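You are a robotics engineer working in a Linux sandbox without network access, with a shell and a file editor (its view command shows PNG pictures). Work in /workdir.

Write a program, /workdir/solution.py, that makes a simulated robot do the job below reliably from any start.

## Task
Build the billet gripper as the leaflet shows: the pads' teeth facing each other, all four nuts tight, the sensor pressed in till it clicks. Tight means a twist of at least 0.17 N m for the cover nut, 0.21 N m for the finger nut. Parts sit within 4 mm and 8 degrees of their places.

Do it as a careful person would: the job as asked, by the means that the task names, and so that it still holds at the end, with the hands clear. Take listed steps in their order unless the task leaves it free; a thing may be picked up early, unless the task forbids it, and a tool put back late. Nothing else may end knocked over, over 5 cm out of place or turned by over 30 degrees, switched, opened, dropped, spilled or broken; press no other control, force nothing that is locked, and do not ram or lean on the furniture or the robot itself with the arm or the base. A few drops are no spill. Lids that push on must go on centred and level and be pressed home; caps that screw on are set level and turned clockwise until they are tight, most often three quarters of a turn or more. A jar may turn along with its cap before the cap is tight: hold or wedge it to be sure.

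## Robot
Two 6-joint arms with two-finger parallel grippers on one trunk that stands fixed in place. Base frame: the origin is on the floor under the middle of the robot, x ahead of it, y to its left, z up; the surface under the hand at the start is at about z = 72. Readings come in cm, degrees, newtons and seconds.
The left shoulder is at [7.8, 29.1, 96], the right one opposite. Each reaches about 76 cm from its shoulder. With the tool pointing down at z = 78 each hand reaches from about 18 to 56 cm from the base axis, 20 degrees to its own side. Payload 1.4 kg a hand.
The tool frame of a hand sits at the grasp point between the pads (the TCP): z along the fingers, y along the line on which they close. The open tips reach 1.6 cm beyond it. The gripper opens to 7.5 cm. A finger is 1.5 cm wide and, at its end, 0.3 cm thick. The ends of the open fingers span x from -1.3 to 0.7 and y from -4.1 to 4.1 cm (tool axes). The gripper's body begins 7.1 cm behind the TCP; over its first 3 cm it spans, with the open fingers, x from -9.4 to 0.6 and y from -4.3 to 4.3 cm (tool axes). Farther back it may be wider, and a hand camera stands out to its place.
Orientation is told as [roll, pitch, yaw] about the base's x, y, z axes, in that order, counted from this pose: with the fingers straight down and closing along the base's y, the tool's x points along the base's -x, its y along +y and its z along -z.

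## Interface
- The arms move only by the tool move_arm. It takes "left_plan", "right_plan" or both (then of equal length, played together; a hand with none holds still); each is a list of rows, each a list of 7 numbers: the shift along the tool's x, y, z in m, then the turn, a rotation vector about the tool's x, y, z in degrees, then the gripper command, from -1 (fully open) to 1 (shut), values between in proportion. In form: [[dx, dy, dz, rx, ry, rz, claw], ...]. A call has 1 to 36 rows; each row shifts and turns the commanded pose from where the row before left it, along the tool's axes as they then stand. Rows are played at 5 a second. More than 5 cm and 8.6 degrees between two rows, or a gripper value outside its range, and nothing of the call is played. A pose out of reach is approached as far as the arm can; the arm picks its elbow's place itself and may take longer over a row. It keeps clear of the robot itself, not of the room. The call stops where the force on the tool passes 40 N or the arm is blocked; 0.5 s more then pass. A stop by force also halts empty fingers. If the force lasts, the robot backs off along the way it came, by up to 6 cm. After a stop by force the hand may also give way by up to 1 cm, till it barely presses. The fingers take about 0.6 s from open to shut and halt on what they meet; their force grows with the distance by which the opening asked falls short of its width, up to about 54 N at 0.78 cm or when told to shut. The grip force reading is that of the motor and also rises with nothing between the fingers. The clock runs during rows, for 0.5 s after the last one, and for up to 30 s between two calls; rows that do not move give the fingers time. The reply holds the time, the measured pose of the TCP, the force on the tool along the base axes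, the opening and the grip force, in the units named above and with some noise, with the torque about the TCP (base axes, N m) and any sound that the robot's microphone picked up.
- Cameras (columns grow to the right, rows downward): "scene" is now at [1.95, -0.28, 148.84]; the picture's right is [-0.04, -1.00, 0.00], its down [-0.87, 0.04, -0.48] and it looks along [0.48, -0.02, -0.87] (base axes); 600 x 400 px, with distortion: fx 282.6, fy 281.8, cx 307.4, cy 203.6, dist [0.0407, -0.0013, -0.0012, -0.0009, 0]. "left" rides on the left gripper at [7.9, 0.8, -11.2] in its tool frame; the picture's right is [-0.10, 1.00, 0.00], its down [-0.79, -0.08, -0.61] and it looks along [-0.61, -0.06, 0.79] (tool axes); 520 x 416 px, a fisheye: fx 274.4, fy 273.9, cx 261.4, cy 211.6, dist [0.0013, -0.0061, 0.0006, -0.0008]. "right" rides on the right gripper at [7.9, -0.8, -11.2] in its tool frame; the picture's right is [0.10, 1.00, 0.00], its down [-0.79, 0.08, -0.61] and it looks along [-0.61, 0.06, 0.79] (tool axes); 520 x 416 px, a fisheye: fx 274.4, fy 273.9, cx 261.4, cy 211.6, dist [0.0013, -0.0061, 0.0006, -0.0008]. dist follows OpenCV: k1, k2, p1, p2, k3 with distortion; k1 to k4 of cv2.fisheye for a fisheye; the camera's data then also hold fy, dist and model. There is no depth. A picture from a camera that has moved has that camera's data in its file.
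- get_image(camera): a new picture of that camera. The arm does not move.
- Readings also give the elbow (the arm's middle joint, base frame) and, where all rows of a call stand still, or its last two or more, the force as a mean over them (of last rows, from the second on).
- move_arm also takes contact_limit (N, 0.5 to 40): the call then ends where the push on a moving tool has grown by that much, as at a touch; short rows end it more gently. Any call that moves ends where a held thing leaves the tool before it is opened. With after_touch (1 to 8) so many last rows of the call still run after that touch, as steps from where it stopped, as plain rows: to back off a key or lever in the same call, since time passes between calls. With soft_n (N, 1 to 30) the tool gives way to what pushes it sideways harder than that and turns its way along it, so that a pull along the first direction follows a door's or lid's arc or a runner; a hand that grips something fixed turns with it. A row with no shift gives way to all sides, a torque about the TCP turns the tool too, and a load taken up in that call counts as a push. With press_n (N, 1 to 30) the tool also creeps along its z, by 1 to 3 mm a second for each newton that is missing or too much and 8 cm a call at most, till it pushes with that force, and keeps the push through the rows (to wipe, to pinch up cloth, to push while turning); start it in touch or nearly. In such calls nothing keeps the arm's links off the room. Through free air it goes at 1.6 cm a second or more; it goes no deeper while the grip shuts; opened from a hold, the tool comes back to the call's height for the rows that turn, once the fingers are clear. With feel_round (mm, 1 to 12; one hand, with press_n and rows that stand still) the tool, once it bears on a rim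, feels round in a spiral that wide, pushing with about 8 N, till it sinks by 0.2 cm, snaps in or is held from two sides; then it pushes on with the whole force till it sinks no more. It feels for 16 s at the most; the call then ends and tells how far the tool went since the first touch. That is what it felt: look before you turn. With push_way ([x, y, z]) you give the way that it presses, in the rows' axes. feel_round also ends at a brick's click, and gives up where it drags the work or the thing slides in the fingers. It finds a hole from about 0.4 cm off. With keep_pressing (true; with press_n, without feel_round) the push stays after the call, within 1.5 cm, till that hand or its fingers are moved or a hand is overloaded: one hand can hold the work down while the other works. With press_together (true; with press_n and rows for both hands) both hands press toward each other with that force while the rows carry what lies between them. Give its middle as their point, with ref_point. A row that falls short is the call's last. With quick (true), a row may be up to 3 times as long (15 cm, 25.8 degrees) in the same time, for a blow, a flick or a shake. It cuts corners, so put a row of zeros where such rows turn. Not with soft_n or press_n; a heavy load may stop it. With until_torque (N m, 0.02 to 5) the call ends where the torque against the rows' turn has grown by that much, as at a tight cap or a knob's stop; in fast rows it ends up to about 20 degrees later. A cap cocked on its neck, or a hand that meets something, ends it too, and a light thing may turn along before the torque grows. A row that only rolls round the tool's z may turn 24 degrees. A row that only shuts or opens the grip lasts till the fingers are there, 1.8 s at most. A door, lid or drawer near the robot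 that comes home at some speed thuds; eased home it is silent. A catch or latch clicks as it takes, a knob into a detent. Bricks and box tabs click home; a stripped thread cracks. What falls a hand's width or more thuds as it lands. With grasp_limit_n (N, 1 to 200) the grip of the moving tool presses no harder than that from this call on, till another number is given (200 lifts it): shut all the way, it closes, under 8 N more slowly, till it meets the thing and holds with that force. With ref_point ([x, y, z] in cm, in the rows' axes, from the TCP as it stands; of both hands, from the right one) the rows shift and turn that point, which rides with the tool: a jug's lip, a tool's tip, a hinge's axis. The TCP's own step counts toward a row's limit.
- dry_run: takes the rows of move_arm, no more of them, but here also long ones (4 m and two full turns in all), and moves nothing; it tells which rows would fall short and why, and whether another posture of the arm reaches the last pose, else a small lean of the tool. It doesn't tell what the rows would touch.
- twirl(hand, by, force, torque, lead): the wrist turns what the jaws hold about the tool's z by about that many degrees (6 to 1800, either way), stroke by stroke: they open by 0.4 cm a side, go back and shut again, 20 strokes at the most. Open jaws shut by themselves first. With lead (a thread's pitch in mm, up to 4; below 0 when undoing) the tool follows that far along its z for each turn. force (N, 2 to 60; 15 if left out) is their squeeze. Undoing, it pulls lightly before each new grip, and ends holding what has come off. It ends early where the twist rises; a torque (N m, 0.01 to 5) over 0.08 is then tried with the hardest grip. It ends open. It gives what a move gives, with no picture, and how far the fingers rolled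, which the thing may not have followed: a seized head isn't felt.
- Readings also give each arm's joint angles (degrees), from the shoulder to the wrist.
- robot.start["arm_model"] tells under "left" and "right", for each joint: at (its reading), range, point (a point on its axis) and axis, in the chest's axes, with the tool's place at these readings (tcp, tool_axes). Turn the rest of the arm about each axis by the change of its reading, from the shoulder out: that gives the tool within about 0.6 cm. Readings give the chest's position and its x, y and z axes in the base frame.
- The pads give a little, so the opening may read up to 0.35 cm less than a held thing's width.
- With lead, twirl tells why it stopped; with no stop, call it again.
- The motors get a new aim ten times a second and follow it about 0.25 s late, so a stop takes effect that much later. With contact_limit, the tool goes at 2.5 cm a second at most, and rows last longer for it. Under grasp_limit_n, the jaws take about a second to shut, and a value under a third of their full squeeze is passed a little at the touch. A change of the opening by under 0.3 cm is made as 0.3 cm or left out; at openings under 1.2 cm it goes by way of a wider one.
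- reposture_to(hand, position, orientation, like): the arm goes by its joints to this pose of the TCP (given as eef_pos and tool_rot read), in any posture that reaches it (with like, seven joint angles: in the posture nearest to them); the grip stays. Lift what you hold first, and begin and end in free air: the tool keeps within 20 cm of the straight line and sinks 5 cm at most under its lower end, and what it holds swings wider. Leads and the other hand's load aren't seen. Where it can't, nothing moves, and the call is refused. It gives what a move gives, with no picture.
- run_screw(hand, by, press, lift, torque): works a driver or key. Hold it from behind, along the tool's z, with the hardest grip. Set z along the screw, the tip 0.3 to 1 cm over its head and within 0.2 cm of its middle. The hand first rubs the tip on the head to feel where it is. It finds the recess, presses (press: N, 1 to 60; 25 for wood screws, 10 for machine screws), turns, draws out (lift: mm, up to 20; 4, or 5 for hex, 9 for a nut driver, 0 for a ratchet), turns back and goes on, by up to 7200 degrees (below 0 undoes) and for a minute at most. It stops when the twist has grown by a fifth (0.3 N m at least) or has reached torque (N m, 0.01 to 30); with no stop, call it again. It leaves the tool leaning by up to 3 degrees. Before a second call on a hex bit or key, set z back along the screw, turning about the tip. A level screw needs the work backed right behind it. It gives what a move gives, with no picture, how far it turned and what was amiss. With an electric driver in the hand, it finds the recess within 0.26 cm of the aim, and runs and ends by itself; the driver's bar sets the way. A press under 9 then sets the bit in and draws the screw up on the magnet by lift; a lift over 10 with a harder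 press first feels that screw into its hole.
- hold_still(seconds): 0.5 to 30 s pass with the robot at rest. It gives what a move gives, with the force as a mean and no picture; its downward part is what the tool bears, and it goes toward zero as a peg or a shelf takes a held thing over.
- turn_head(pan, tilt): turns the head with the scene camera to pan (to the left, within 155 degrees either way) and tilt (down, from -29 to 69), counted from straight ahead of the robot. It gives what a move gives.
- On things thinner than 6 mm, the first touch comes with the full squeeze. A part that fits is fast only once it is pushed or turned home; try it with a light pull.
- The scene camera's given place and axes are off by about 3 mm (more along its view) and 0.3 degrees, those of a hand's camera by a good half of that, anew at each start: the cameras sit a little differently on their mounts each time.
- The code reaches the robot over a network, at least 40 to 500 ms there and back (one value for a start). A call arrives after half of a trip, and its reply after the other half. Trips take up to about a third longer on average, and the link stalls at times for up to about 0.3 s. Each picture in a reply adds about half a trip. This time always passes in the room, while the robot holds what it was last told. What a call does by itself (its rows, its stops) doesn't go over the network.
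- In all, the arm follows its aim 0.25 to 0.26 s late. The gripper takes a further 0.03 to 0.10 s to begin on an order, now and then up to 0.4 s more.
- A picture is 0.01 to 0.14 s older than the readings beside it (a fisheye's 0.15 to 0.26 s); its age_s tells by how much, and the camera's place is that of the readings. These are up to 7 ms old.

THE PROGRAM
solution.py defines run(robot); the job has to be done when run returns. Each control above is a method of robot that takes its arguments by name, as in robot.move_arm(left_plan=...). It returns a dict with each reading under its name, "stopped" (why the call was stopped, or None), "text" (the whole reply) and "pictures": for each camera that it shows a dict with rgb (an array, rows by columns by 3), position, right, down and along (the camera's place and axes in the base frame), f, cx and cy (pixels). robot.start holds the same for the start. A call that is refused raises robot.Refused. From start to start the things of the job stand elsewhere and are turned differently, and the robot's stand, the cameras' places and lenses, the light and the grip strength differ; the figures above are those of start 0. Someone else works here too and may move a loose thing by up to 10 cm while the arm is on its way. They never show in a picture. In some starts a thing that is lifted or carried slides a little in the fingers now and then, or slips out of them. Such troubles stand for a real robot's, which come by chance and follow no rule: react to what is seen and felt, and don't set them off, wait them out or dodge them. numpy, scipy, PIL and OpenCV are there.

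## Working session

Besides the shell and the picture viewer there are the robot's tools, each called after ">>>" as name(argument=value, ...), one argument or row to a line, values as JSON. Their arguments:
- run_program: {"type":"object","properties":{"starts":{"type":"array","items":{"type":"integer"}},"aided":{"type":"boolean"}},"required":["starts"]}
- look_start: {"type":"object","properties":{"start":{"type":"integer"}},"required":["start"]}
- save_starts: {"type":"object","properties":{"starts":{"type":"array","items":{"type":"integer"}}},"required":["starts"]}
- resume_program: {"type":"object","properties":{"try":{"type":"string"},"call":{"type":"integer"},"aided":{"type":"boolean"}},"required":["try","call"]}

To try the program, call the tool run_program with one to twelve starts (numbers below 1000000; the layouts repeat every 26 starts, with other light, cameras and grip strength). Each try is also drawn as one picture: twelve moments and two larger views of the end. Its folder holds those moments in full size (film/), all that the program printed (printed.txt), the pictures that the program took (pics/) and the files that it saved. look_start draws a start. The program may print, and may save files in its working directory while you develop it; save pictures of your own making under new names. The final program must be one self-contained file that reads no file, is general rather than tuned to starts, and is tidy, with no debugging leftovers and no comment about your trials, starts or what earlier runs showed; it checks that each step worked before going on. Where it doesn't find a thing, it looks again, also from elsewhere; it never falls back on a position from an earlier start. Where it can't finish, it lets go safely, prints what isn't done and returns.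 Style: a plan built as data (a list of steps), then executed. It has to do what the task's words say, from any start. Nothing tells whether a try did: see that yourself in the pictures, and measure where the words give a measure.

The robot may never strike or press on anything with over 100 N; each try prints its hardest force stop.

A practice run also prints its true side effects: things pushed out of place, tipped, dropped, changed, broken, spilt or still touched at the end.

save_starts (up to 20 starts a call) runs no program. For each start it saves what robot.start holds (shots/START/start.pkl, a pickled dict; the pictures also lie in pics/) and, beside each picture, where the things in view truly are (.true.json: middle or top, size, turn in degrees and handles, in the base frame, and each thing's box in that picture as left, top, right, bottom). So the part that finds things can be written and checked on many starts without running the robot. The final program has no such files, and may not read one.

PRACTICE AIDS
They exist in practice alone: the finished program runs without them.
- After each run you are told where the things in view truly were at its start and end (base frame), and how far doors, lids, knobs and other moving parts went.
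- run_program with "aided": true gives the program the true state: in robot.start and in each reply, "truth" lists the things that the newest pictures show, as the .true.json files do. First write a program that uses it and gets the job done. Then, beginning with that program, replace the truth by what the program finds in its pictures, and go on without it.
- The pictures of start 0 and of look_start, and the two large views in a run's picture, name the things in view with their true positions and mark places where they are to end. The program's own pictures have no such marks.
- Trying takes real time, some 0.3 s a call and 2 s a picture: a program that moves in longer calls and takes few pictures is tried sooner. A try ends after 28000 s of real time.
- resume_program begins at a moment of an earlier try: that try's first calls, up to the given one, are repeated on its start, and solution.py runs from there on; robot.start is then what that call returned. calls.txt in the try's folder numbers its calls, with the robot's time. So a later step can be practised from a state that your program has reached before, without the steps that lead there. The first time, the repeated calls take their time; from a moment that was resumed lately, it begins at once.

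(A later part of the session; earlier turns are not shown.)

```bash
cd /workdir; cat src/7_*.py
```

```text
# ---------------------------------------------------------------- handling the parts

SPOTS = np.mgrid[-0.7:0.71:0.035, -0.7:0.71:0.035].reshape(2, -1).T
SUPPORT_PLAY = spread(0.15, 0.06, 0, 0, 0, 0.7)


def place_in_housing(step):
    """Where the leaflet shows a step's part."""
    supports = [other for other in STEPS if other.name == step.support]
    return place_in_housing(supports[0]) @ step.seat if supports else step.seat


class Aim:
    """A held part and the seat that it is meant for."""

    def __init__(self, arm, support, seat, planned):
        self.arm, self.thing, self.support, self.viewers, self.marks = arm, arm.load, support, [arm], []
        self.rim, self.drift, self.chances = -np.inf, np.zeros(3), None
        self.relative = min((seat @ turn('z', spin) for spin in self.thing.kind.spins),
                            key=lambda relative: gap(support.pose @ relative, planned)[1])

    def seat(self):
        return self.support.pose @ self.relative

    def tool(self, height, x=0.0, y=0.0):
        """The tool pose that holds the part so far over and beside its seat."""
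        return shift(x, y, height) @ self.seat() @ inverse(self.thing.pose)

    def nose(self):
        return apply(self.thing.pose, self.thing.kind.nose)

    def off(self):
        """How far the part's nose is from its seat, and the part's turn from there in degrees."""
        return -self.arm.miss(self.tool(0), self.nose()) / [1, 1, 1, RAD, RAD, RAD]

    def arc(self, level):
        """If the shoulder alone lowers the part to a level: its turn, the part's x, y and heading there,
        and how these follow the wrist's three joints."""
        J = jacobian(self.arm.side, self.arm.true_joints(), self.nose())
        J[3:] /= RAD
        off, slope = self.off(), J[:, 1] / J[2, 1]
        return ((level - off[2]) / J[2, 1], (off + slope * (level - off[2]))[[0, 1, 5]],
                (J - np.outer(slope, J[2]))[[0, 1, 5], 3:])

    def steer(self, level, spot):
        """Turns the wrist until the shoulder's arc would take the part to this spot of the level."""
        arm = self.arm
        within = np.array([0.05, 0.05, 99 if self.thing.kind.spins == ROUND else 5 / self.thing.kind.size.max()])
        for k in range(5):
            _, landing, J = self.arc(level)
            miss, J = (np.r_[spot, 0] - self.drift - landing) / within, J / within[:, None]
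            if np.linalg.norm(miss) < 1 + 0.2 * k:
                return
            used = [0, 1, 2] if abs(miss[2]) > 0.7 else [0, 1]
            change = np.zeros(6)
            change[3:][used] = np.linalg.lstsq(J[:, used], miss, rcond=None)[0]
            change[3:] *= np.linalg.norm(J * change[3:], axis=0) > 0.6
            arm.nudge(change)

    def swing(self, level, pace=0.4):
        """Takes the part to a level with the shoulder, the wrist resting in the middle of its friction."""
        arm, change = self.arm, np.zeros(6)
        change[1] = self.arc(level)[0]
        taut = np.where([0, 1, 0, 1, 1, 1], arm.q + arm.trail(arm.q, np.sign(change)), arm.command)
        rows = 1 + int(abs(change[1]) / pace)
        arm.play(*(taut + change * k / rows for k in range(rows + 1)))

    def poise(self, level):
        """Holds the part square, a little over a level, with the joints relaxed, and weighs where its seat may be."""
        self.arm.settle(self.tool(level + 0.6), self.nose(), (0.25, 0.3, 0.8), tries=2)
        self.arm.play(self.arm.q + self.arm.trail(self.arm.q, 0))
        knowledge, nose = self.arm.knowledge, pose(apply(self.seat(), self.thing.kind.nose))
        J = (adjoint(inverse(nose)) @ (knowledge.frame(self.thing)[1] - knowledge.frame(self.support)[1]))[:2]
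        doubt = J @ knowledge.doubt @ J.T + 0.08 ** 2 * np.eye(2)
        trace('poise', np.sqrt(np.diag(doubt)))
        self.rim, self.chances = -np.inf, (1 + (SPOTS @ np.linalg.inv(doubt) * SPOTS).sum(1) / 5) ** -3

    def tap(self, level, spot=None):
        """Lifts the part clear of all that it has touched, lowers it on a spot or the likeliest one, and tells where it stops."""
        clear = max(level, self.rim)
        for _ in range(3):
            if self.off()[2] < clear + 0.25:
                self.swing(clear + 0.6, 1)
        spot = SPOTS[self.chances.argmax()] if spot is None else spot
        self.steer(level, spot)
        meant = self.arc(level)[1]
        self.swing(level - 0.8)
        stop = self.off()[:3]
        trace('tap', spot, meant, self.arc(level)[1], self.off())
        self.drift += 0.4 * (np.clip(self.arc(level)[1] - meant, -0.5, 0.5) - self.drift)
        self.chances *= 1 - 0.9 * np.exp(-((SPOTS - stop[:2]) ** 2).sum(1) / 0.12 ** 2)
        self.rim = max(self.rim, stop[2])
        return stop


class Fitter(Bench):
    """Fetches the parts and fits them."""

    def __init__(self, robot):
        super().__init__(robot)
        self.built = {}

    def seat(self, step):
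        return self.built[step.support].pose @ step.seat

    # -------- choosing

    def free_spots(self, thing, rests, berth=0.0, count=10):
        """For each rest: poses on the bare table, clear of everything else, in which a thing could be set down."""
        kind = thing.kind
        taken = np.zeros(EXTENT, np.uint8)
        for other in self.knowledge.things:
            if other is not thing and other.holder is None:
                fill(taken, cells(apply(other.pose, other.kind.shape.corners())), 1)
        fill(taken, cells(apply(self.housing.pose, square(-9.5 - berth, 5.5 + berth, -12 - berth, 12 + berth, 0))), 1)
        width = cv2.distanceTransform((self.top & (taken == 0)).astype(np.uint8), cv2.DIST_L2, 5) * CELL
        points, clear = places()[::4, ::4].reshape(-1, 3), width[::4, ::4].ravel()
        size = np.ptp(apply(rests[-1], kind.shape.corners()), axis=0)[:2]
        reach = np.array([np.linalg.norm((points - shoulder(arm.side))[:, :2], axis=1) for arm in self.arms])
        merit = np.minimum(clear - np.hypot(*size) / 2, 4) - 0.15 * np.abs(reach.min(0) - 38) \
            - 0.3 * np.maximum(reach.max(0) - 54, 0) * (reach.max(0) < 66)
        merit[(clear < size.min() / 2 + 2) | (points[:, 0] < 22)] = -np.inf
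        spots = []
        while len(spots) < count / len(rests) ** 0.5 and np.isfinite(merit.max()):
            spots.append(points[merit.argmax()])
            merit[np.linalg.norm(points - spots[-1], axis=1) < 8] = -np.inf

        def fits(T):
            return width[tuple(np.clip(cells(apply(T, kind.shape.points[::4])), 0, EXTENT - 1).astype(int).T)].min() > 1.3

        sites = [[shift(*spot[:2], self.table()) @ turn('z', heading) @ rest
                  for spot in spots for heading in range(0, kind.period(rest), 10 if size.max() > 15 else 20) or [0]] for rest in rests]
        return list(filter(None, (list(filter(fits, poses)) for poses in sites)))

    def plan(self, thing, step, favourite=None):
        obstacles = self.obstacles(thing)
        carry = plan_carry(thing, self.seat(step), step.rise, [], self.arms, obstacles, favourite)
        if carry is None or carry.cost > 7:
            carry = plan_carry(thing, self.seat(step), step.rise,
                               self.free_spots(thing, thing.kind.way_up(thing.pose)), self.arms, obstacles, favourite)
        return carry

    def needed(self, kind):
        return kind.count - sum(thing.kind is kind for thing in self.built.values())

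    def spares(self, kind):
        """The likeliest loose things of a kind, no more of them than are still needed."""
        return sorted(self.loose(kind), key=lambda thing: -thing.score)[:self.needed(kind)]

    def choose(self, step):
        self.search(step.kind, 1)
        carries = [(thing, self.plan(thing, step)) for thing in self.spares(step.kind)]
        carries = [(thing, carry) for thing, carry in carries if carry]
        if not carries:
            for thing in self.spares(step.kind):
                self.inspect_any(thing.centre())
            self.search(step.kind, self.needed(step.kind))
            raise Trouble('no %s is within reach' % step.kind.name)
        return min(carries, key=lambda pair: pair[1].cost)

    def search(self, kind, count):
        """Looks for missing things with the head, then with the hands: first where the head's view is blocked."""
        if len(self.spares(kind)) >= count:
            return
        hidden = self.allowed & ~self.survey()
        points = places()[::32, ::32][self.allowed[::32, ::32]]
        dark = cv2.GaussianBlur(hidden.astype(np.float32), (0, 0), 20)[::32, ::32][self.allowed[::32, ::32]]
        merit = np.minimum(dark, 0.15) - np.linalg.norm(points - self.housing.centre(), axis=1) / 200
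        if kind in self.last_seen:
            merit += 0.5 * ramp(np.linalg.norm((points - self.last_seen[kind])[:, :2], axis=1), 25, 0)
        while len(self.spares(kind)) < count and np.isfinite(merit.max()):
            point = points[merit.argmax()]
            merit[np.linalg.norm(points - point, axis=1) < (13 if self.inspect_any(point) else 1)] = -np.inf
        if not self.spares(kind):
            raise Trouble('no %s is to be seen' % kind.name)

    def inspect_any(self, point):
        """Looks at a place with the nearer hand that can; tells whether one could."""
        for arm in sorted(self.arms, key=lambda arm: np.linalg.norm(shoulder(arm.side) - point)):
            try:
                return self.inspect(arm, point, arm.tool())
            except Trouble:
                continue
        return None

    # -------- picking up and setting down

    def inspect(self, arm, point, then):
        """Looks closely, and from well above, at what lies round a point."""
        tools, costs = (np.concatenate(parts) for parts in zip(*(self.viewpoints(arm, point, d) for d in (21, 26, 32, 39))))
        if not len(tools):
            raise Trouble('the %s hand cannot get a view' % arm.name)
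        rays = (tools @ arm.mount)[:, :3, 3] - point
        distance = np.linalg.norm(rays, axis=1)
        detour = np.abs(arm.joints_at(tools) - arm.joints_at(then)).max(1)
        arm.claw = -1.0
        self.travel(arm, tools[np.argmin(0.5 * costs + detour / 30 + distance / 8 + 8 * ramp(rays[:, 2] / distance, 0.8, 0.2))])
        picture, _ = self.look(arm)
        self.take_stock(picture, point, 17)
        return picture

    def reach(self, arm, goal, within):
        """Goes down to a pose from just above it; after a miss once more, allowing for the miss."""
        allowance = np.array([0, 0, 0.15])
        for _ in range(2):
            arm.glide(pose(allowance) @ goal)
            first = arm.miss(goal, (0, 0, TIP))[:3]
            if np.linalg.norm(first) > 1:
                break
            arm.settle(goal, within=within, tries=3)
            if np.abs(arm.miss(goal, (0, 0, TIP))[:3]).max() < within[1] + 0.22:
                return
            trace('reach again', first, arm.miss(goal, (0, 0, TIP))[:3])
            allowance += 0.7 * first
            arm.glide(self.over(arm, goal, 1.8), wait=1)
        arm.resync()
        arm.bar(goal)
        raise Trouble('the %s hand does not get down to its place' % arm.name)

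    def pick(self, thing, carry):
        """Takes hold of a thing and lifts it; tells whether it was still where it had been seen."""
        arm, grasp = carry.arm, carry.grasp
        relative = inverse(thing.pose) @ carry.source.tool
        arm.open_to(max(carry.source.opening, 4.5) if self.obstacles().clearance(
            (shift(z=2.5) @ carry.source.tool)[None], 4.5) > 0.5 else carry.source.opening)
        self.travel(arm, self.over(arm, carry.source.tool, 2.5))
        if not self.look(arm, thing)[1][0]:
            return False
        if gap(thing.pose @ relative, carry.source.tool)[0] > 1:
            return False
        arm.open_to(carry.source.opening)
        arm.settle(self.over(arm, thing.pose @ relative, 2.2), within=(0.12, 0.4, 2.0))
        if not self.look(arm, thing)[1][0]:
            return False
        meant = thing.pose @ relative
        self.reach(arm, meant, (0.08, 0.1, 1.5))
        trace('pick miss', arm.miss(meant, (0, 0, TIP)) * [1, 1, 1, 57, 57, 57])
        arm.set_jaws(0)
        trace('closed', arm.opening, grasp.grip.width)
        if not -0.45 < arm.opening - grasp.grip.width < 0.25:
            thing.missed.append(grasp.grip)
            arm.set_jaws(carry.source.opening)
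            self.withdraw(arm)
            return False
        swung = 1 + abs(grasp.grip.skew) / 4
        self.knowledge.hold(thing, arm, meant, grasp.held, spread(0.07 * swung, 0.02, 0.07 * swung, 0.5, 0.7 * swung, 0.5))
        arm.load, arm.width = thing, arm.opening
        self.withdraw(arm, 2.5)
        self.check_load(arm)
        return True

    def withdraw(self, arm, height=3.0):
        why = arm.glide(self.over(arm, arm.tool(), height), wait=2)
        if why:
            raise Trouble('the %s hand was stopped: %s' % (arm.name, why))

    def check_load(self, arm, *others, viewer=None):
        """Measures the held thing, allowing for more slip if it is not where it was; tells whether it was seen."""
        thing = arm.load
        if arm.opening < arm.width - 0.3:
            raise Trouble('the %s has slipped out of the hand' % thing.kind.name)
        picture, _ = self.look(viewer or arm, *others)
        for slip in (0, 0.1, 0.4):
            self.knowledge.loosen(thing, spread(slip, 0, slip, 0, 25 * slip, 0))
            seen = self.measure(picture, thing)
            if seen is not False:
                return bool(seen)
        return False

    def let_go(self, arm, opening):
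        arm.load = None
        arm.resync()
        arm.set_jaws(opening)

    def set_down(self, arm, target):
        thing = arm.load
        self.travel(arm, shift(z=3) @ target.thing @ inverse(thing.pose))
        self.check_load(arm)
        goal = target.thing @ inverse(thing.pose)
        arm.glide(shift(z=0.5) @ goal)
        arm.glide(shift(z=-0.15) @ goal, pace=0.1)
        where = thing.world()
        self.let_go(arm, target.opening)
        self.put(thing, where, 0.2)
        self.withdraw(arm)

    def take(self, thing, carry, plan):
        """Looks closely at a thing, plans again with what that shows, and picks it up; gives the carry if it worked."""
        self.last_seen[thing.kind] = thing.centre()
        picture = self.inspect(carry.arm, thing.centre(), carry.source.tool)
        carry = thing in self.loose() and self.measure(picture, thing) and plan(carry.arm)
        trace('carry', thing.kind.name, *((carry.arm.name, carry.cost, 'final' if carry.final else 'relay', carry.grasp.grip, tilt_of(carry.source.tool), tilt_of(carry.target.tool)) if carry else ['none']))
        return carry if carry and self.pick(thing, carry) else None

    def fetch(self, step):
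        """Gets a part into a hand that can take it to its seat."""
        for _ in range(12):
            thing, carry = self.choose(step)
            carry = self.take(thing, carry, lambda arm: self.plan(thing, step, arm))
            if carry and carry.final:
                return carry
            if carry:
                self.set_down(carry.arm, carry.target)
        raise Trouble('the %s could not be picked up' % step.kind.name)

    def hemmed_in(self, kind, earlier):
        """The spare parts near the housing that would be hard to reach once these steps are done."""
        coming = [Thing(step.kind, self.housing.pose @ place_in_housing(step), None) for step in earlier]
        later = Obstacles([self.housing] + coming, self.wall, self.table())
        return [thing for thing in self.spares(kind)
                if np.linalg.norm(thing.centre() - self.housing.centre()) < 22 + kind.size.max() / 2
                and min(site_costs(kind, [thing.pose], arm, grasps(kind), later, 2.5)[0].min() for arm in self.arms) > 3]

    def clear_for(self, steps):
        """Finds all the parts, and moves aside those that the growing assembly would put out of reach."""
        for k, step in enumerate(steps):
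            if step.kind in (later.kind for later in steps[k + 1:]):
                continue
            self.search(step.kind, step.kind.count)
            for _ in range(4 if k else 0):
                for thing in self.hemmed_in(step.kind, steps[:k])[-1:]:
                    def plan(favourite=None):
                        return plan_carry(thing, self.housing.pose @ place_in_housing(step), step.rise,
                                          self.free_spots(thing, thing.kind.way_up(thing.pose), 6), self.arms,
                                          self.obstacles(thing), favourite, aside=True)

                    carry = plan()
                    if not carry:
                        self.inspect_any(thing.centre())
                    elif carry := self.take(thing, carry, plan):
                        self.set_down(carry.arm, carry.target)

    def put_back(self, arm):
        """Sets whatever a hand holds down on a free spot."""
        thing, held, options = arm.load, inverse(arm.load.pose), []
        grasp = Grasp(held, held, arm.width, Grip(None, 0, arm.width))
        for spots in self.free_spots(thing, thing.kind.rests, count=25):
            raised = [shift(z=0.4) @ spot for spot in spots]
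            costs, spins, openings = site_costs(thing.kind, raised, arm, [grasp], self.obstacles(), 3.0)
            options += [(cost + 2 * thing.kind.attitude(spot) + np.linalg.norm(spot[:3, 3] - thing.centre()) / 30,
                         Stop(spot @ spin, None, opening))
                        for cost, spot, spin, opening in zip(costs[:, 0], spots, spins[:, 0], openings[:, 0]) if np.isfinite(cost)]
        if not options:
            raise Trouble('there is no place for the %s' % thing.kind.name)
        self.set_down(arm, min(options, key=lambda option: option[0])[1])

    def recover(self):
        """After a mishap: takes the hands clear, empties them and looks at everything anew."""
        for arm in self.arms:
            arm.resync()
            if arm.load and arm.opening < arm.width - 0.3:
                self.last_seen[arm.load.kind] = arm.tool()[:3, 3]
                self.knowledge.things.remove(arm.load)
                arm.load = None
            if not arm.load and arm.claw > 0.9:
                arm.set_jaws(arm.opening + 1.0)
            if self.obstacles().clearance(arm.tool()[None], arm.opening, 1.2)[0] < 4:
                self.withdraw(arm, 4)
        if all(arm.out() for arm in self.arms):
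            self.park(*self.arms)
        for arm in self.arms:
            if arm.load:
                self.put_back(arm)
        self.survey()

    # -------- fitting

    def call_witness(self, arm, point):
        """Brings the other hand's camera to see the held part from another side; lists that arm if it can."""
        other, thing = self.other(arm), arm.load
        tools, costs = (np.concatenate(parts) for parts in zip(*(self.viewpoints(other, point, d) for d in (20, 24, 29, 35, 42))))
        rays = point - (tools @ other.mount)[:, :3, 3]
        distance = np.linalg.norm(rays, axis=1)
        own = (point - (arm.tool() @ arm.mount)[:3, 3])[:2]
        across = np.abs(rays[:, 0] * own[1] - rays[:, 1] * own[0]) / np.linalg.norm(own) / distance
        merit = 6 * np.minimum(across, 0.75) - distance / 6 - 0.4 * costs
        hand, points = gripper_shape(arm.opening), apply(thing.pose, thing.kind.shape.points[::3])
        options = []
        for k in np.argsort(-merit)[:250]:
            if len(options) < 25 and self.apart(other, other.joints_at(tools[k])) > APART + 1:
                eye = apply(inverse(arm.tool()), (tools[k] @ other.mount)[:3, 3])
                options.append((merit[k] - 4 * hand.hides(points, eye, 0.1).mean(), k))
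        for _, k in sorted(options, reverse=True)[:8]:
            if self.route(other, tools[k])[1] > APART:
                self.travel(other, tools[k], beside=True)
                return [other]
        return []

    def watch(self, aim_at):
        """Measures the held part and its support with both hands' cameras; tells whether one of them saw the part."""
        seen = [self.check_load(aim_at.arm, *aim_at.marks, viewer=viewer) for viewer in aim_at.viewers]
        trace('watch', seen, aim_at.off())
        return any(seen)

    def line_up(self, step, arm, planned):
        """Holds the part over its seat and measures both, from two sides where the other hand can help."""
        thing, support = arm.load, self.built[step.support]
        aim_at = Aim(arm, support, step.seat, planned)
        if support is not self.housing:
            riders = [self.built[step.clamps]] if step.clamps else []
            self.knowledge.loosen(support, SUPPORT_PLAY, *riders)
            aim_at.marks = [support, *riders]
        self.travel(arm, aim_at.tool(step.rise + 1.4))
        trace('hover', aim_at.off())
        self.watch(aim_at)
        aim_at.viewers += self.call_witness(arm, apply(thing.world(), thing.kind.nose))
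        self.watch(aim_at)
        spare = [aim_at.tool(height, x, y) for height in (step.rise + 1, -1) for x, y, _ in circle(0, 0, 1.5, 0, 4)]
        spare = [q for q in arm.joints_at(np.array(spare)) if np.isfinite(q).all()]
        if aim_at.viewers[1:] and not arm.gets_past(spare):
            trace('witness goes')
            self.park(aim_at.viewers.pop())
        arm.glide(aim_at.tool(step.rise + 0.7), wait=2)
        if not self.watch(aim_at):
            raise Trouble('the %s is not seen in the hand' % thing.kind.name)
        return aim_at

    def insert(self, step, aim_at, short):
        """Taps the part on the rim till it sinks, and works it down to this height over its seat; tells whether it got there."""
        arm, level = aim_at.arm, step.rise
        for taps in (14, 8, 8):
            aim_at.poise(level)
            if not any(aim_at.tap(level)[2] < level - 0.3 for _ in range(taps)):
                break
            while aim_at.off()[2] > short + 0.15:
                before = aim_at.off()[2]
                arm.glide(aim_at.tool(max(before - 1.5, short - 0.4)), pace=0.12)
                trace('down', aim_at.off())
                if aim_at.off()[2] > before - 1:
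                    break
            for force in ((0, 0, -4), (-1.5, 0, -5), (1.5, 0, -5)):
                if aim_at.off()[2] > short + 0.25:
                    arm.push(self.housing.pose[:3, :3] @ force, aim_at.nose())
                    trace('pushed', aim_at.off())
            if abs(aim_at.off()[2] - short) > 0.25:
                self.knowledge.loosen(arm.load, spread(0.2, 0, 0.2, 0, 2, 0))
                self.watch(aim_at)
            level = aim_at.off()[2]
            if level < short + 0.25:
                if np.linalg.norm(aim_at.off()[:2]) > 0.2:
                    arm.play(arm.q + arm.trail(arm.q, 0))
                    arm.settle(aim_at.tool(level), aim_at.nose(), (0.12, 0.3, 2), tries=3)
                    trace('centred', aim_at.off())
                return True
        return False

    def settle_in(self, thing, height=0.0, lean=0.2, play=1.0):
        """Notes that a fitted part is so far over its seat, and how far it may lean and have turned."""
        self.knowledge.lay(thing, shift(z=height) @ self.seat(thing.step),
                           spread(0.06, 0.06, 0.06 + lean / 30, lean, lean, play), self.built[thing.step.support])

    def leave(self, step, carry, height=0.0):
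        arm, thing = carry.arm, carry.arm.load
        self.let_go(arm, carry.target.opening)
        thing.fitted, thing.step, self.built[step.name] = True, step, thing
        self.settle_in(thing, height, thing.kind.lean)
        self.withdraw(arm, step.rise + 0.3)
        if not self.confirm(arm, thing):
            self.last_seen[thing.kind] = thing.centre()
            self.knowledge.things.remove(self.built.pop(step.name))
            raise Trouble('the %s is not in its place' % step.name)

    def reclaim(self, step, height):
        """Whether the step's part is on its seat: fitted before, or lost over it and seen to have landed there."""
        point = apply(self.seat(step), step.kind.nose)
        if step.name not in self.built and np.linalg.norm(self.last_seen.get(step.kind, np.inf) - point) < 6:
            picture = self.inspect_any(point)
            thing = self.knowledge.add(step.kind, self.seat(step))
            thing.fitted, thing.step = True, step
            self.settle_in(thing, height, max(thing.kind.lean, 1))
            if picture and self.confirm(picture.arm, thing):
                self.built[step.name] = thing
            else:
                self.knowledge.things.remove(thing)
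        return step.name in self.built

    def confirm(self, arm, thing):
        """Whether a fitted part is seen where it should be, from here or from two other sides."""
        point, eyes = apply(thing.pose, thing.kind.nose), []
        while not self.look(arm, thing)[1][0]:
            if len(eyes) == 2:
                return False
            eyes.append((arm.tool() @ arm.mount)[:3, 3])
            tools, costs = (np.concatenate(parts) for parts in zip(*(self.viewpoints(arm, point, d) for d in (19, 23, 28))))
            places = (tools @ arm.mount)[:, :3, 3]
            novelty = np.minimum(np.linalg.norm(places[:, None] - eyes, axis=2).min(1), 12)
            arm.claw = -1.0
            self.travel(arm, tools[np.argmax(novelty - costs - np.linalg.norm(places - point, axis=1) / 2 + places[:, 2] / 4)])
        return True
```

```bash
cd /workdir; cat src/8_*.py src/9_*.py; cat dev.py
```

```text
# ---------------------------------------------------------------- nuts

TURNS = 6.2
PITCH = {COVER_NUT: 0.1, FINGER_NUT: 0.125}


class Stroke:
    """A hand's hold on a nut, and the headings through which it can turn it clockwise."""

    def __init__(self, arm, held, headings, costs, seat):
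        self.arm, self.held, self.headings, self.costs, self.seat = arm, held, headings, costs, seat

    def tool(self, heading, height):
        return pose(self.seat()[:3, 3] + height * UP) @ turn('z', heading) @ self.held

    def sweep(self, start, end, height, lag=(0, 0, 0)):
        way = np.linspace(start, end, 2 + int(abs(end - start) / 7.6))[1:]
        why = self.arm.follow(*(self.arm.reading_for(pose(lag) @ self.tool(heading, height)) for heading in way))
        if why:
            raise Trouble('the %s hand was stopped: %s' % (self.arm.name, why))


def plan_stroke(holds, span, seat, rise, obstacles):
    """Of these arms and tool poses in the nut's frame, the one that turns the nut far with little strain."""
    headings, best = np.arange(180, -181, -5), (-np.inf, None)
    for arm, held in holds:
        tools = np.array([pose(seat()[:3, 3]) @ turn('z', heading) @ held for heading in headings])
        costs = posture_cost(arm, tools, rise, 3.0)
        free = costs < 6
        free[free] = obstacles.clearance(tools[free], span + 0.9) > 0.02
        for limit in (1.5, 2, 2.5, 3, 4, 6):
            for first, last in np.flatnonzero(np.diff(np.r_[0, free & (costs < limit), 0])).reshape(-1, 2):
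                merit = min(5 * (last - first - 1), 170) - 20 * limit
                if merit > best[0] and last - first > 5:
                    best = merit, Stroke(arm, held, headings[first:last], costs[first:last], seat)
    if best[1] is None:
        raise Trouble('there is no room to turn the nut')
    return best[1]


class Builder(Fitter):
    """Does the steps of the plan."""

    def get_ready(self):
        self.survey()
        self.built['housing'] = self.housing
        for arm in self.arms:
            self.calibrate(arm)
            self.park(arm)
        trace('done', self, 0)

    def finish(self):
        """Leaves the hands empty and clear of the work."""
        try:
            if any(arm.load or arm.claw > 0.9 for arm in self.arms):
                self.recover()
            self.park(*self.arms)
        except (Trouble, self.robot.Refused) as trouble:
            print('The hands could not be put away: %s.' % trouble)

    def place(self, step, short=0.0):
        """Lowers a part onto its seat, or till it is this far short of it."""
        if self.reclaim(step, short):
            return
        carry = self.fetch(step)
        for _ in range(3):
            if self.insert(step, self.line_up(step, carry.arm, carry.target.thing), short + carry.grasp.grip.short):
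                return self.leave(step, carry, short)
        raise Trouble('the %s does not go in' % step.name)

    def come_down(self, arm, thing, goal, opening):
        """Brings the open jaws down round a fitted part; `goal` gives the tool's pose from what is known by then."""
        arm.open_to(opening)
        self.travel(arm, shift(z=2.3) @ goal())
        self.look(arm, thing)
        arm.settle(shift(z=2) @ goal(), within=(0.15, 0.4, 2))
        self.reach(arm, goal(), (0.15, 0.25, 2))

    def grip_fitted(self, thing, holds, width):
        """Grips a fitted part in the easiest and most upright of these ways; gives the arm."""
        obstacles, options, tools = self.obstacles(thing), [], thing.pose @ holds
        for arm in self.arms:
            costs = posture_cost(arm, tools, 2.5, 3.0) + np.abs(tilt_of(tools) - 10) / 8
            costs[obstacles.clearance(tools, width + 1.2) < 0.05] = np.inf
            options.append((costs.min(), arm.side, arm, holds[costs.argmin()]))
        cost, _, arm, held = min(options)
        trace('grip fitted', cost, arm.name, tilt_of(held))
        if not np.isfinite(cost):
            raise Trouble('the %s is out of reach' % thing.step.name)
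        self.come_down(arm, thing, lambda: thing.pose @ held, width + 1.2)
        self.squeeze(arm, thing, width)
        return arm

    @staticmethod
    def squeeze(arm, thing, width, force=200):
        arm.set_jaws(0, grasp_limit_n=force)
        if not -0.45 < arm.opening - width < 0.25:
            raise Trouble('the jaws miss the %s' % thing.step.name)

    def fit_pad(self, step):
        """Puts a pad on its finger, and by the pad turns the finger back as far as its nut has dragged it round."""
        self.place(step)
        pad, finger = self.built[step.name], self.built[step.support]
        holds = np.array([aim((0, 0, 1.1), heading, tilt) @ shift(z=-TIP) for heading in (90, -90) for tilt in range(-10, 56, 5)])
        for k in range(4):
            off = (inverse(self.housing.pose) @ pad.pose - place_in_housing(step))[1, 3]
            trace('pad off', off)
            if abs(off) < 0.2 + 0.04 * k:
                return
            arm = self.grip_fitted(pad, holds, 3.0)
            start, way = apply(arm.tool(), (0, 0, TIP)), -np.sign(off) * self.housing.pose[:3, 1]
            for force in np.arange(2, 14, 0.6):
                arm.push(force * way - 1.5 * UP)
                trace('straighten', force, apply(arm.tool(), (0, 0, TIP)) - start, arm.reply[arm.name + '_force'])
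                if (apply(arm.tool(), (0, 0, TIP)) - start) @ way > abs(off) + 0.1 * (k + 1):
                    break
            arm.play(arm.q, pace=0.4)
            self.let_go(arm, 4.2)
            for thing, play in ((self.built[finger.step.support], 1.0), (finger, 2.0), (pad, 0.7)):
                self.settle_in(thing, 0, 0.4, play)
            self.withdraw(arm)
            if not self.confirm(arm, pad):
                raise Trouble('the %s is not seen in its place' % step.name)
        raise Trouble('the %s stays off to one side' % step.name)

    def screw(self, step):
        """Puts a nut on its stud and tightens it."""
        if not self.reclaim(step, TURNS * PITCH[step.kind]):
            self.start_thread(step)
        self.tighten(step)

    @staticmethod
    def find_stud(aim_at, level):
        """Feels the stud's top with the nut held off centre, then taps about until the nut sinks lower than that."""
        aim_at.poise(level)
        felt = [aim_at.tap(level, (0, 0.4))]
        level = felt[0][2]
        for _ in range(24):
            felt.sort(key=lambda stop: stop[2])
            felt.append(aim_at.tap(level, felt.pop(0)[:2] if felt[0][2] < aim_at.rim - 0.24 else None))
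            if felt[-1][2] < aim_at.rim - 0.24:
                return True
        return False

    def start_thread(self, step):
        carry = self.fetch(step)
        arm, nut, thread = carry.arm, carry.arm.load, TURNS * PITCH[step.kind]
        stroke = plan_stroke([(arm, inverse(nut.pose))], arm.width, lambda: shift(z=thread) @ self.seat(step), step.rise,
                             self.obstacles())
        easiest = stroke.headings[np.argmin(stroke.costs - stroke.headings / 100)]
        trace('stroke', tilt_of(stroke.held), stroke.headings[[0, -1]], easiest)
        for _ in range(3):
            aim_at = self.line_up(step, arm, stroke.tool(easiest, 0) @ nut.pose)
            if self.find_stud(aim_at, step.rise):
                self.park(self.other(arm))
                stroke.held = inverse(nut.pose)
                stroke.sweep(easiest, stroke.headings[0], -0.4)
                stroke.sweep(*stroke.headings[[0, -1]], -0.6)
                low = aim_at.off()[2]
                trace('turned', aim_at.off())
                aim_at.swing(low + 1.5)
                trace('pulled', aim_at.off())
                if aim_at.off()[2] < low + 0.7:
                    return self.leave(step, carry, thread - 0.05)
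            self.knowledge.loosen(nut, spread(0.3, 0, 0.3, 0, 2, 0))
        raise Trouble('the %s does not take the thread' % step.name)

    def tighten(self, step):
        nut, width, pitch = self.built[step.name], step.kind.grips[0].width, PITCH[step.kind]
        height = (inverse(self.seat(step)) @ nut.pose)[2, 3]
        self.settle_in(self.built[step.clamps], 0, 2)
        holds = [(arm, shift(z=0.1) @ grasp.held) for arm in self.arms for grasp in grasps(step.kind) if -11 < tilt_of(grasp.held) < 56]
        stroke = plan_stroke(holds, width, lambda: self.seat(step), 2.5, self.obstacles(nut))
        arm, first, last = stroke.arm, stroke.headings[0], stroke.headings[-1]
        trace('stroke', arm.name, tilt_of(stroke.held), first, last, height)
        self.come_down(arm, nut, lambda: stroke.tool(first, height), width + 1.1)
        careful, lag = 0, np.zeros(3)
        for _ in range(int(10 * 360 / (first - last))):
            heading, force, tight = first, None, False
            while heading > last and not tight:
                if force != (200 if careful else 35):
                    force = 200 if careful else 35
                    self.squeeze(arm, nut, width, force)
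                angle = min(heading - last, 4 if careful else max(15, 360 * (height / pitch - 0.7)))
                stroke.sweep(heading, heading - angle, height)
                heading, height = heading - angle, max(height - pitch * angle / 360, 0)
                trace('stroke', heading, height * 10, arm.opening, arm.twist(), arm.reply[arm.name + '_torque'], arm.miss(stroke.tool(heading, height), (0, 0, TIP))[:3])
                tight = careful and arm.twist() > step.torque + 0.2
                careful = 6 if arm.twist() > 0.2 else max(careful - 1, 0)
                self.settle_in(nut, 0 if tight else height)
            self.let_go(arm, width + 1.1)
            if tight:
                self.settle_in(self.built[step.clamps], 0, 0.4, 2)
                self.withdraw(arm)
                if self.confirm(arm, nut):
                    return
                raise Trouble('the %s is stiff before it is down' % step.name)
            stroke.sweep(last, first, height, lag)
            lag += 0.7 * np.clip(arm.miss(stroke.tool(first, height), (0, 0, TIP))[:3], -0.4, 0.4)
            trace('start', arm.miss(stroke.tool(first, height), (0, 0, TIP))[:3])
            arm.settle(stroke.tool(first, height), within=(0.35, 0.4, 3), tries=3)
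        raise Trouble('the %s does not get tight' % step.name)

    def press(self, step):
        """Stands the sensor in its bracket, then takes it from above and presses it in till it clicks."""
        self.place(step, 0.2)
        sensor, width = self.built[step.name], step.kind.grips[0].width
        holds = [aim((0, 0, 4.1), heading, tilt) @ shift(z=-TIP) for heading in range(-180, 180, 10) for tilt in range(-10, 51, 5)]
        arm, clicked = self.grip_fitted(sensor, np.array(holds), width), False
        for force in range(4, 35, 3):
            arm.push(-force * UP)
            trace('push', force, arm.reply[arm.name + '_force'], arm.opening)
            if clicked:
                break
            clicked = 'snap' in arm.reply['text'] or 'click' in arm.reply['text']
        arm.play(arm.q, pace=0.4)
        self.let_go(arm, width + 1.2)
        self.settle_in(sensor, 0 if clicked else 0.2)
        self.withdraw(arm, 2.5)
        if not (clicked and self.confirm(arm, sensor)):
            raise Trouble('the sensor has not clicked in')

# ---------------------------------------------------------------- the plan

def at(x, y, z, heading=0):
    return shift(x, y, z) @ turn('z', heading)


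# The seat is counted in the support's frame; `rise` is how far over it the part first meets the work.
Step = namedtuple('Step', 'name action kind support seat rise clamps torque', defaults=(None, 0))
STEPS = [
    Step('piston', Builder.place, PISTON, 'housing', at(0, 0, 2.7), 3.76),
    Step('left slider', Builder.place, SLIDER, 'housing', at(0, 3.98, 4.5, 90), 1.96),
    Step('right slider', Builder.place, SLIDER, 'housing', at(0, -3.98, 4.5, 90), 1.96),
    Step('cover', Builder.place, COVER, 'housing', at(0, 0, 6.49, 90), 3.1),
    Step('left cover nut', Builder.screw, COVER_NUT, 'housing', at(0, 8.62, 7.5), 1.05, 'cover', 0.17),
    Step('right cover nut', Builder.screw, COVER_NUT, 'housing', at(0, -8.62, 7.5), 1.05, 'cover', 0.17),
    Step('left finger', Builder.place, FINGER, 'left slider', at(0, 3.96, 3.05, 180), 2.55),
    Step('right finger', Builder.place, FINGER, 'right slider', at(0, 3.96, 3.05, 180), 2.55),
    Step('left finger nut', Builder.screw, FINGER_NUT, 'left slider', at(0, 0, 4.55), 1.1, 'left finger', 0.21),
    Step('right finger nut', Builder.screw, FINGER_NUT, 'right slider', at(0, 0, 4.55), 1.1, 'right finger', 0.21),
    Step('left pad', Builder.fit_pad, PAD, 'left finger', at(0.41, -3.695, 0.55, 0), 1.15),
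    Step('right pad', Builder.fit_pad, PAD, 'right finger', at(-0.41, -3.695, 0.55, 180), 1.15),
    Step('sensor', Builder.press, SENSOR, 'housing', at(-4.09, -8.22, 4.15), 1.69),
]


def persist(builder, action, tries=6):
    """Does something, and after each mishap tidies up and does it again."""
    for k in range(tries):
        try:
            if k:
                builder.recover()
            return action()
        except (Trouble, builder.robot.Refused) as trouble:
            print('Trouble: %s.' % trouble)
            trace('trouble', builder)
    raise Trouble('gave up after %d tries' % tries)


def run(robot):
    builder, todo = Builder(robot), list(STEPS)
    try:
        persist(builder, builder.get_ready)
        persist(builder, lambda: builder.clear_for(STEPS))
        while todo:
            persist(builder, lambda: todo[0].action(builder, todo[0]))
            print('Done: %s.' % todo.pop(0).name)
            trace('done', builder, len(STEPS) - len(todo))
    except Trouble as trouble:
        print('Not done: %s (%s).' % (', '.join(step.name for step in todo), trouble))
    builder.finish()
"""development helpers: tracing, drawing, state saving"""
import sys,pickle,time,os,traceback
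import main
from main import *
np.set_printoptions(precision=2,suppress=True,linewidth=220)
class Spy:
    def __init__(s,robot): s._r=robot; s.calls=0; s.start=robot.start; s.Refused=robot.Refused; s.truth=None; s.npic=0; s.time=0
    def __getattr__(s,n):
        if n.startswith('_'): raise AttributeError(n)
        f=getattr(s._r,n)
        def g(**k):
            r=f(**k); s.calls+=1; s.npic+=n=='get_image'; s.time=r.get('time',s.time)
            if r.get("truth"): s.truth=r["truth"]
            extra=[l for l in r['text'].split('\n') if not l.startswith(('left','right','chest','head','time','stops so'))]
            if extra and n!='get_image': print('   #%d %s: %s'%(s.calls,n,extra))
            return r
        return g
TRUE={'piston':'piston','slider':'slider','cover':'plate','cover nut':'cover nut','finger':'gripper finger','finger nut':'finger nut','pad':'pad','sensor':'sensor'}
ROUTE=[]; QUIET=set(); SPY=[None]; SAVE=[True]
def overlay(picture,items,size=420,gain=1.4):
    a=np.clip(255*(picture.rgb[:,:,::-1]/255.*gain)**0.8,0,255).astype(np.uint8)
    U=np.vstack([picture.outline(sh,T,o)[1] for sh,T,o in items]+[np.zeros((0,2))]); h,w=a.shape[:2]
    c=(max(0,int(U[:,0].min())-14),max(0,int(U[:,1].min())-14),min(w,int(U[:,0].max())+14),min(h,int(U[:,1].max())+14)) if len(U) else (0,0,w,h)
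    k=size/max(c[2]-c[0],c[3]-c[1]); a=cv2.resize(a[c[1]:c[3],c[0]:c[2]],None,fx=k,fy=k,interpolation=cv2.INTER_CUBIC)
    for u in (U-c[:2]+.5)*k-.5: cv2.circle(a,(int(u[0]*16),int(u[1]*16)),13,(0,0,255),-1,cv2.LINE_AA,4)
    return a[::-1,::-1].copy() if picture.fisheye else a
def trace(what,*a):
    c=SPY[0].calls if SPY[0] else 0
    if what=='measure':
        picture,thing,fit,blur,surprise=a
        if SPY[0] and picture.arm:
            with open('meas.pkl','ab') as f: pickle.dump(dict(c=c,arm=picture.arm.name,q=picture.arm.q,cmd=picture.arm.command,mount=picture.arm.mount,kind=thing.kind.name,held=thing.holder and thing.holder.name,T=fit.pose,told=fit.told,quality=fit.quality,npic=SPY[0].npic),f)
        if thing.kind.name not in QUIET or surprise>3.5 or fit.quality<.55: print('  #%d %s sees %s%s q%.2f n%d blur %.1f surprise %.1f'%(c,picture.arm.name[0] if picture.arm else 'head',thing.kind.name,'(held)' if thing.holder else '',fit.quality,fit.amount,blur,surprise))
        if SAVE[0]:
            os.makedirs('m',exist_ok=True); im=overlay(picture,[(thing.kind.shape,fit.pose,thing)]); cv2.putText(im,'%d q%.2f'%(c,fit.quality),(3,14),0,.5,(0,255,255),1); cv2.imwrite('m/%04d_%s.jpg'%(c,thing.kind.name.replace(' ','')),im)
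    elif what=='route': ROUTE.append(a[0]); del ROUTE[:-18]
    elif what=='trouble': save(a[0],'t%d'%c); traceback.print_exc(limit=-4,file=sys.stdout) if 'free way' in str(sys.exc_info()[1]) else 0
    elif what=='done':
        save(a[0],str(a[1]))
        if a[1]==0: stock(a[0])
        else: tru(a[0],TRUE[STEPS[a[1]-1].kind.name])
    else: print('#%d'%c,what,*[np.round(x,2) if isinstance(x,(float,np.floating)) else x for x in a])
main.trace=trace
def spy(robot): SPY[0]=Spy(robot); return SPY[0]
KINDS={k.name:k for k in PARTS+(HOUSING,BLOCK)}
class P(pickle.Pickler):
    def persistent_id(s,o):
        if isinstance(o,Kind): return o.name
        if isinstance(o,Spy): return 'robot'
        if isinstance(o,Step): return '#'+o.name
class U(pickle.Unpickler):
    def persistent_load(s,i): return SPY[0] if i=='robot' else next(s for s in STEPS if s.name==i[1:]) if i[0]=='#' else KINDS[i]
def save(b,tag):
    with open('state_%s.pkl'%tag,'wb') as f: P(f).dump((b,SPY[0].calls))
    print('== saved',tag,'at call',SPY[0].calls,'time',SPY[0].time,'real %.0f'%(time.time()-T0))
def load(run,tag):
    b,c=U(open('/workdir/runs/%s/state_%s.pkl'%(run,tag),'rb')).load()
    if SPY[0]: SPY[0].calls=c
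    K=b.knowledge
    if len(K.errors)<K.SIZE:
        ix=np.r_[0:30,36:66,72:K.SIZE]; e=np.zeros(K.SIZE); e[ix]=K.errors; D=np.zeros((K.SIZE,K.SIZE)); D[np.ix_(ix,ix)]=K.doubt; K.errors,K.doubt=e,D
        b.arms[0].slot=slice(0,36); b.arms[1].slot=slice(36,72)
        for t in K.things: t.slot=slice(t.slot.start+12,t.slot.stop+12)
    b.knowledge.arms=b.arms; b.__class__=Builder
    for a in b.arms: a.barred=getattr(a,'barred',[]); a.backlash=getattr(a,'backlash',np.zeros(6)); a.rest=aim((22,54*a.side,99),55*a.side,0)
    if not hasattr(b,'paper'): b.paper=np.zeros(EXTENT,bool)
    b.last_seen=getattr(b,'last_seen',{})
    for t in b.knowledge.things: t.missed=getattr(t,'missed',[])
    for s in STEPS:
        if s.name in b.built: b.built[s.name].step=s
    return b
def fresh(robot):
    b=Builder(robot); b.survey(); b.built['housing']=b.housing; stock(b)
    for a in b.arms: b.calibrate(a); b.park(a)
    print(b.housing.pose[:3,3],heading(b.housing.pose),[b.knowledge.errors[a.slot][[0,1,2,3,4,5,24,25,26]] for a in b.arms])
    return b
def tru(b,name):
    for t in SPY[0].truth or []:
        if name in t['name']: print('   TRUE',t['name'],t['centre'],t['yaw'],t['tilt'])
def heading(T,k=0): return np.arctan2(T[1,k],T[0,k])/RAD
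def stock(b):
    print('stock:','; '.join('%s %.2f %s %.0f'%(t.kind.name,t.score,t.centre().round(1),heading(t.world(),2*(t.kind is SENSOR))) for t in b.knowledge.things))
T0=time.time()

def meas(run):
    out=[]
    with open('/workdir/runs/%s/meas.pkl'%run,'rb') as f:
        while True:
            try: out.append(pickle.load(f))
            except EOFError: return out

_play=Arm.play; LOUD=[False]
def play(self,*c,**k):
    c0,q0=self.command.copy(),self.q.copy(); r=_play(self,*c,**k)
    with open('play.pkl','ab') as f: pickle.dump(dict(c=SPY[0].calls,arm=self.name,c0=c0,q0=q0,c1=self.command.copy(),q1=self.q.copy(),n=len(c),k=k,load=self.load and self.load.kind.name,force=self.reply[self.name+'_force'],torque=self.reply[self.name+'_torque'],opening=self.opening),f)
    if LOUD[0]: print('   #%d dc'%SPY[0].calls,self.command-c0,'dq',self.q-q0,'lag',self.command-self.q)
    return r
Arm.play=play
def plays(run):
    out=[]
    with open('/workdir/runs/%s/play.pkl'%run,'rb') as f:
        while True:
            try: out.append(pickle.load(f))
            except EOFError: return out
_follow=Arm.follow
def follow(self,*r,**k):
    a=r[-2] if len(r)>1 else self.q; res=_follow(self,*r,**k)
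    if r:
      with open('follow.pkl','ab') as f: pickle.dump(dict(c=SPY[0].calls,arm=self.name,a=a,b=r[-1],q=self.q,cmd=self.command,k=k,load=self.load and self.load.kind.name,com=None if self.load is None else apply(self.load.pose,self.load.kind.middle),by=sys._getframe(1).f_code.co_name+'/'+sys._getframe(2).f_code.co_name),f)
    return res
Arm.follow=follow
def logs(run,name):
    out=[]
    try:
      with open('/workdir/runs/%s/%s.pkl'%(run,name),'rb') as f:
        while True: out.append(pickle.load(f))
    except (EOFError,FileNotFoundError): return out
def snap(b,a,name,point=None,r=70,k=4):
    p=b.picture(a); im=np.clip(255*(p.rgb[:,:,::-1]/255.*1.4)**0.75,0,255).astype(np.uint8)
    if point is not None:
        u=p.project(apply(inverse(b.camera(p)),point)); im=cv2.resize(cv2.getRectSubPix(im,(2*r,2*r),(float(u[0]),float(u[1]))),None,fx=k,fy=k,interpolation=cv2.INTER_CUBIC)
    cv2.imwrite('s_%s.png'%name,im[::-1,::-1] if a else im)

def go(robot,run=None,k=0,upto=13):
    robot=spy(robot); QUIET.update(KINDS)
    if run is None: return main.run(robot)
    b=load(run,str(k))
    if k==0: persist(b,lambda:b.clear_for(STEPS))
    for i in range(k,upto):
        persist(b,lambda:STEPS[i].action(b,STEPS[i])); trace('done',b,i+1)
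    if upto==13: b.finish()
    return b

NM={'wedge piston':PISTON,'cover plate':COVER,'jaw slider':SLIDER,'gripper finger':FINGER,'toothed pad':PAD,'cover nut':COVER_NUT,'finger nut':FINGER_NUT,'jaw sensor':SENSOR}
def verdict():
    r=SPY[0]; r.get_image(camera='scene'); T=r.truth or []
    c=[t for t in T if t['name']=='cover plate']
    if not c: return 'no cover seen'
    h=min((shift(*c[0]['centre'][:2],72)@turn('z',a) for a in (0,-45,45)),key=lambda h:abs((heading(h)+90-c[0]['yaw']+90)%180-90)); out=[]
    for s in STEPS:
        p=apply(h@place_in_housing(s),s.kind.middle); o=[np.array(t['centre'])-p for t in T if NM.get(t['name']) is s.kind]
        d=min(o,key=np.linalg.norm) if o else None
        if d is None or np.linalg.norm(d)>.22: out.append('%s %s'%(s.name,'unseen' if d is None else d.round(1)))
    return '; '.join(out)
def full(robot,*a,**k):
    import resource
    keep=sys.stdout; sys.stdout=open('log.txt','w',buffering=1)
    try: go(robot,*a,**k); v=verdict()
    except Exception: traceback.print_exc(file=sys.stdout); v='CRASH '+traceback.format_exc()[-300:]
    sys.stdout.close(); sys.stdout=keep
    L=[l.strip()[:110] for l in open('log.txt') if l.startswith(('Trouble','Not done','The hands'))]
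    print('\n'.join(L[:8])); print('OFF:',v,'| cpu %.0f real %.0f MB %.0f'%(time.process_time(),time.time()-T0,resource.getrusage(0).ru_maxrss/1e3))
```

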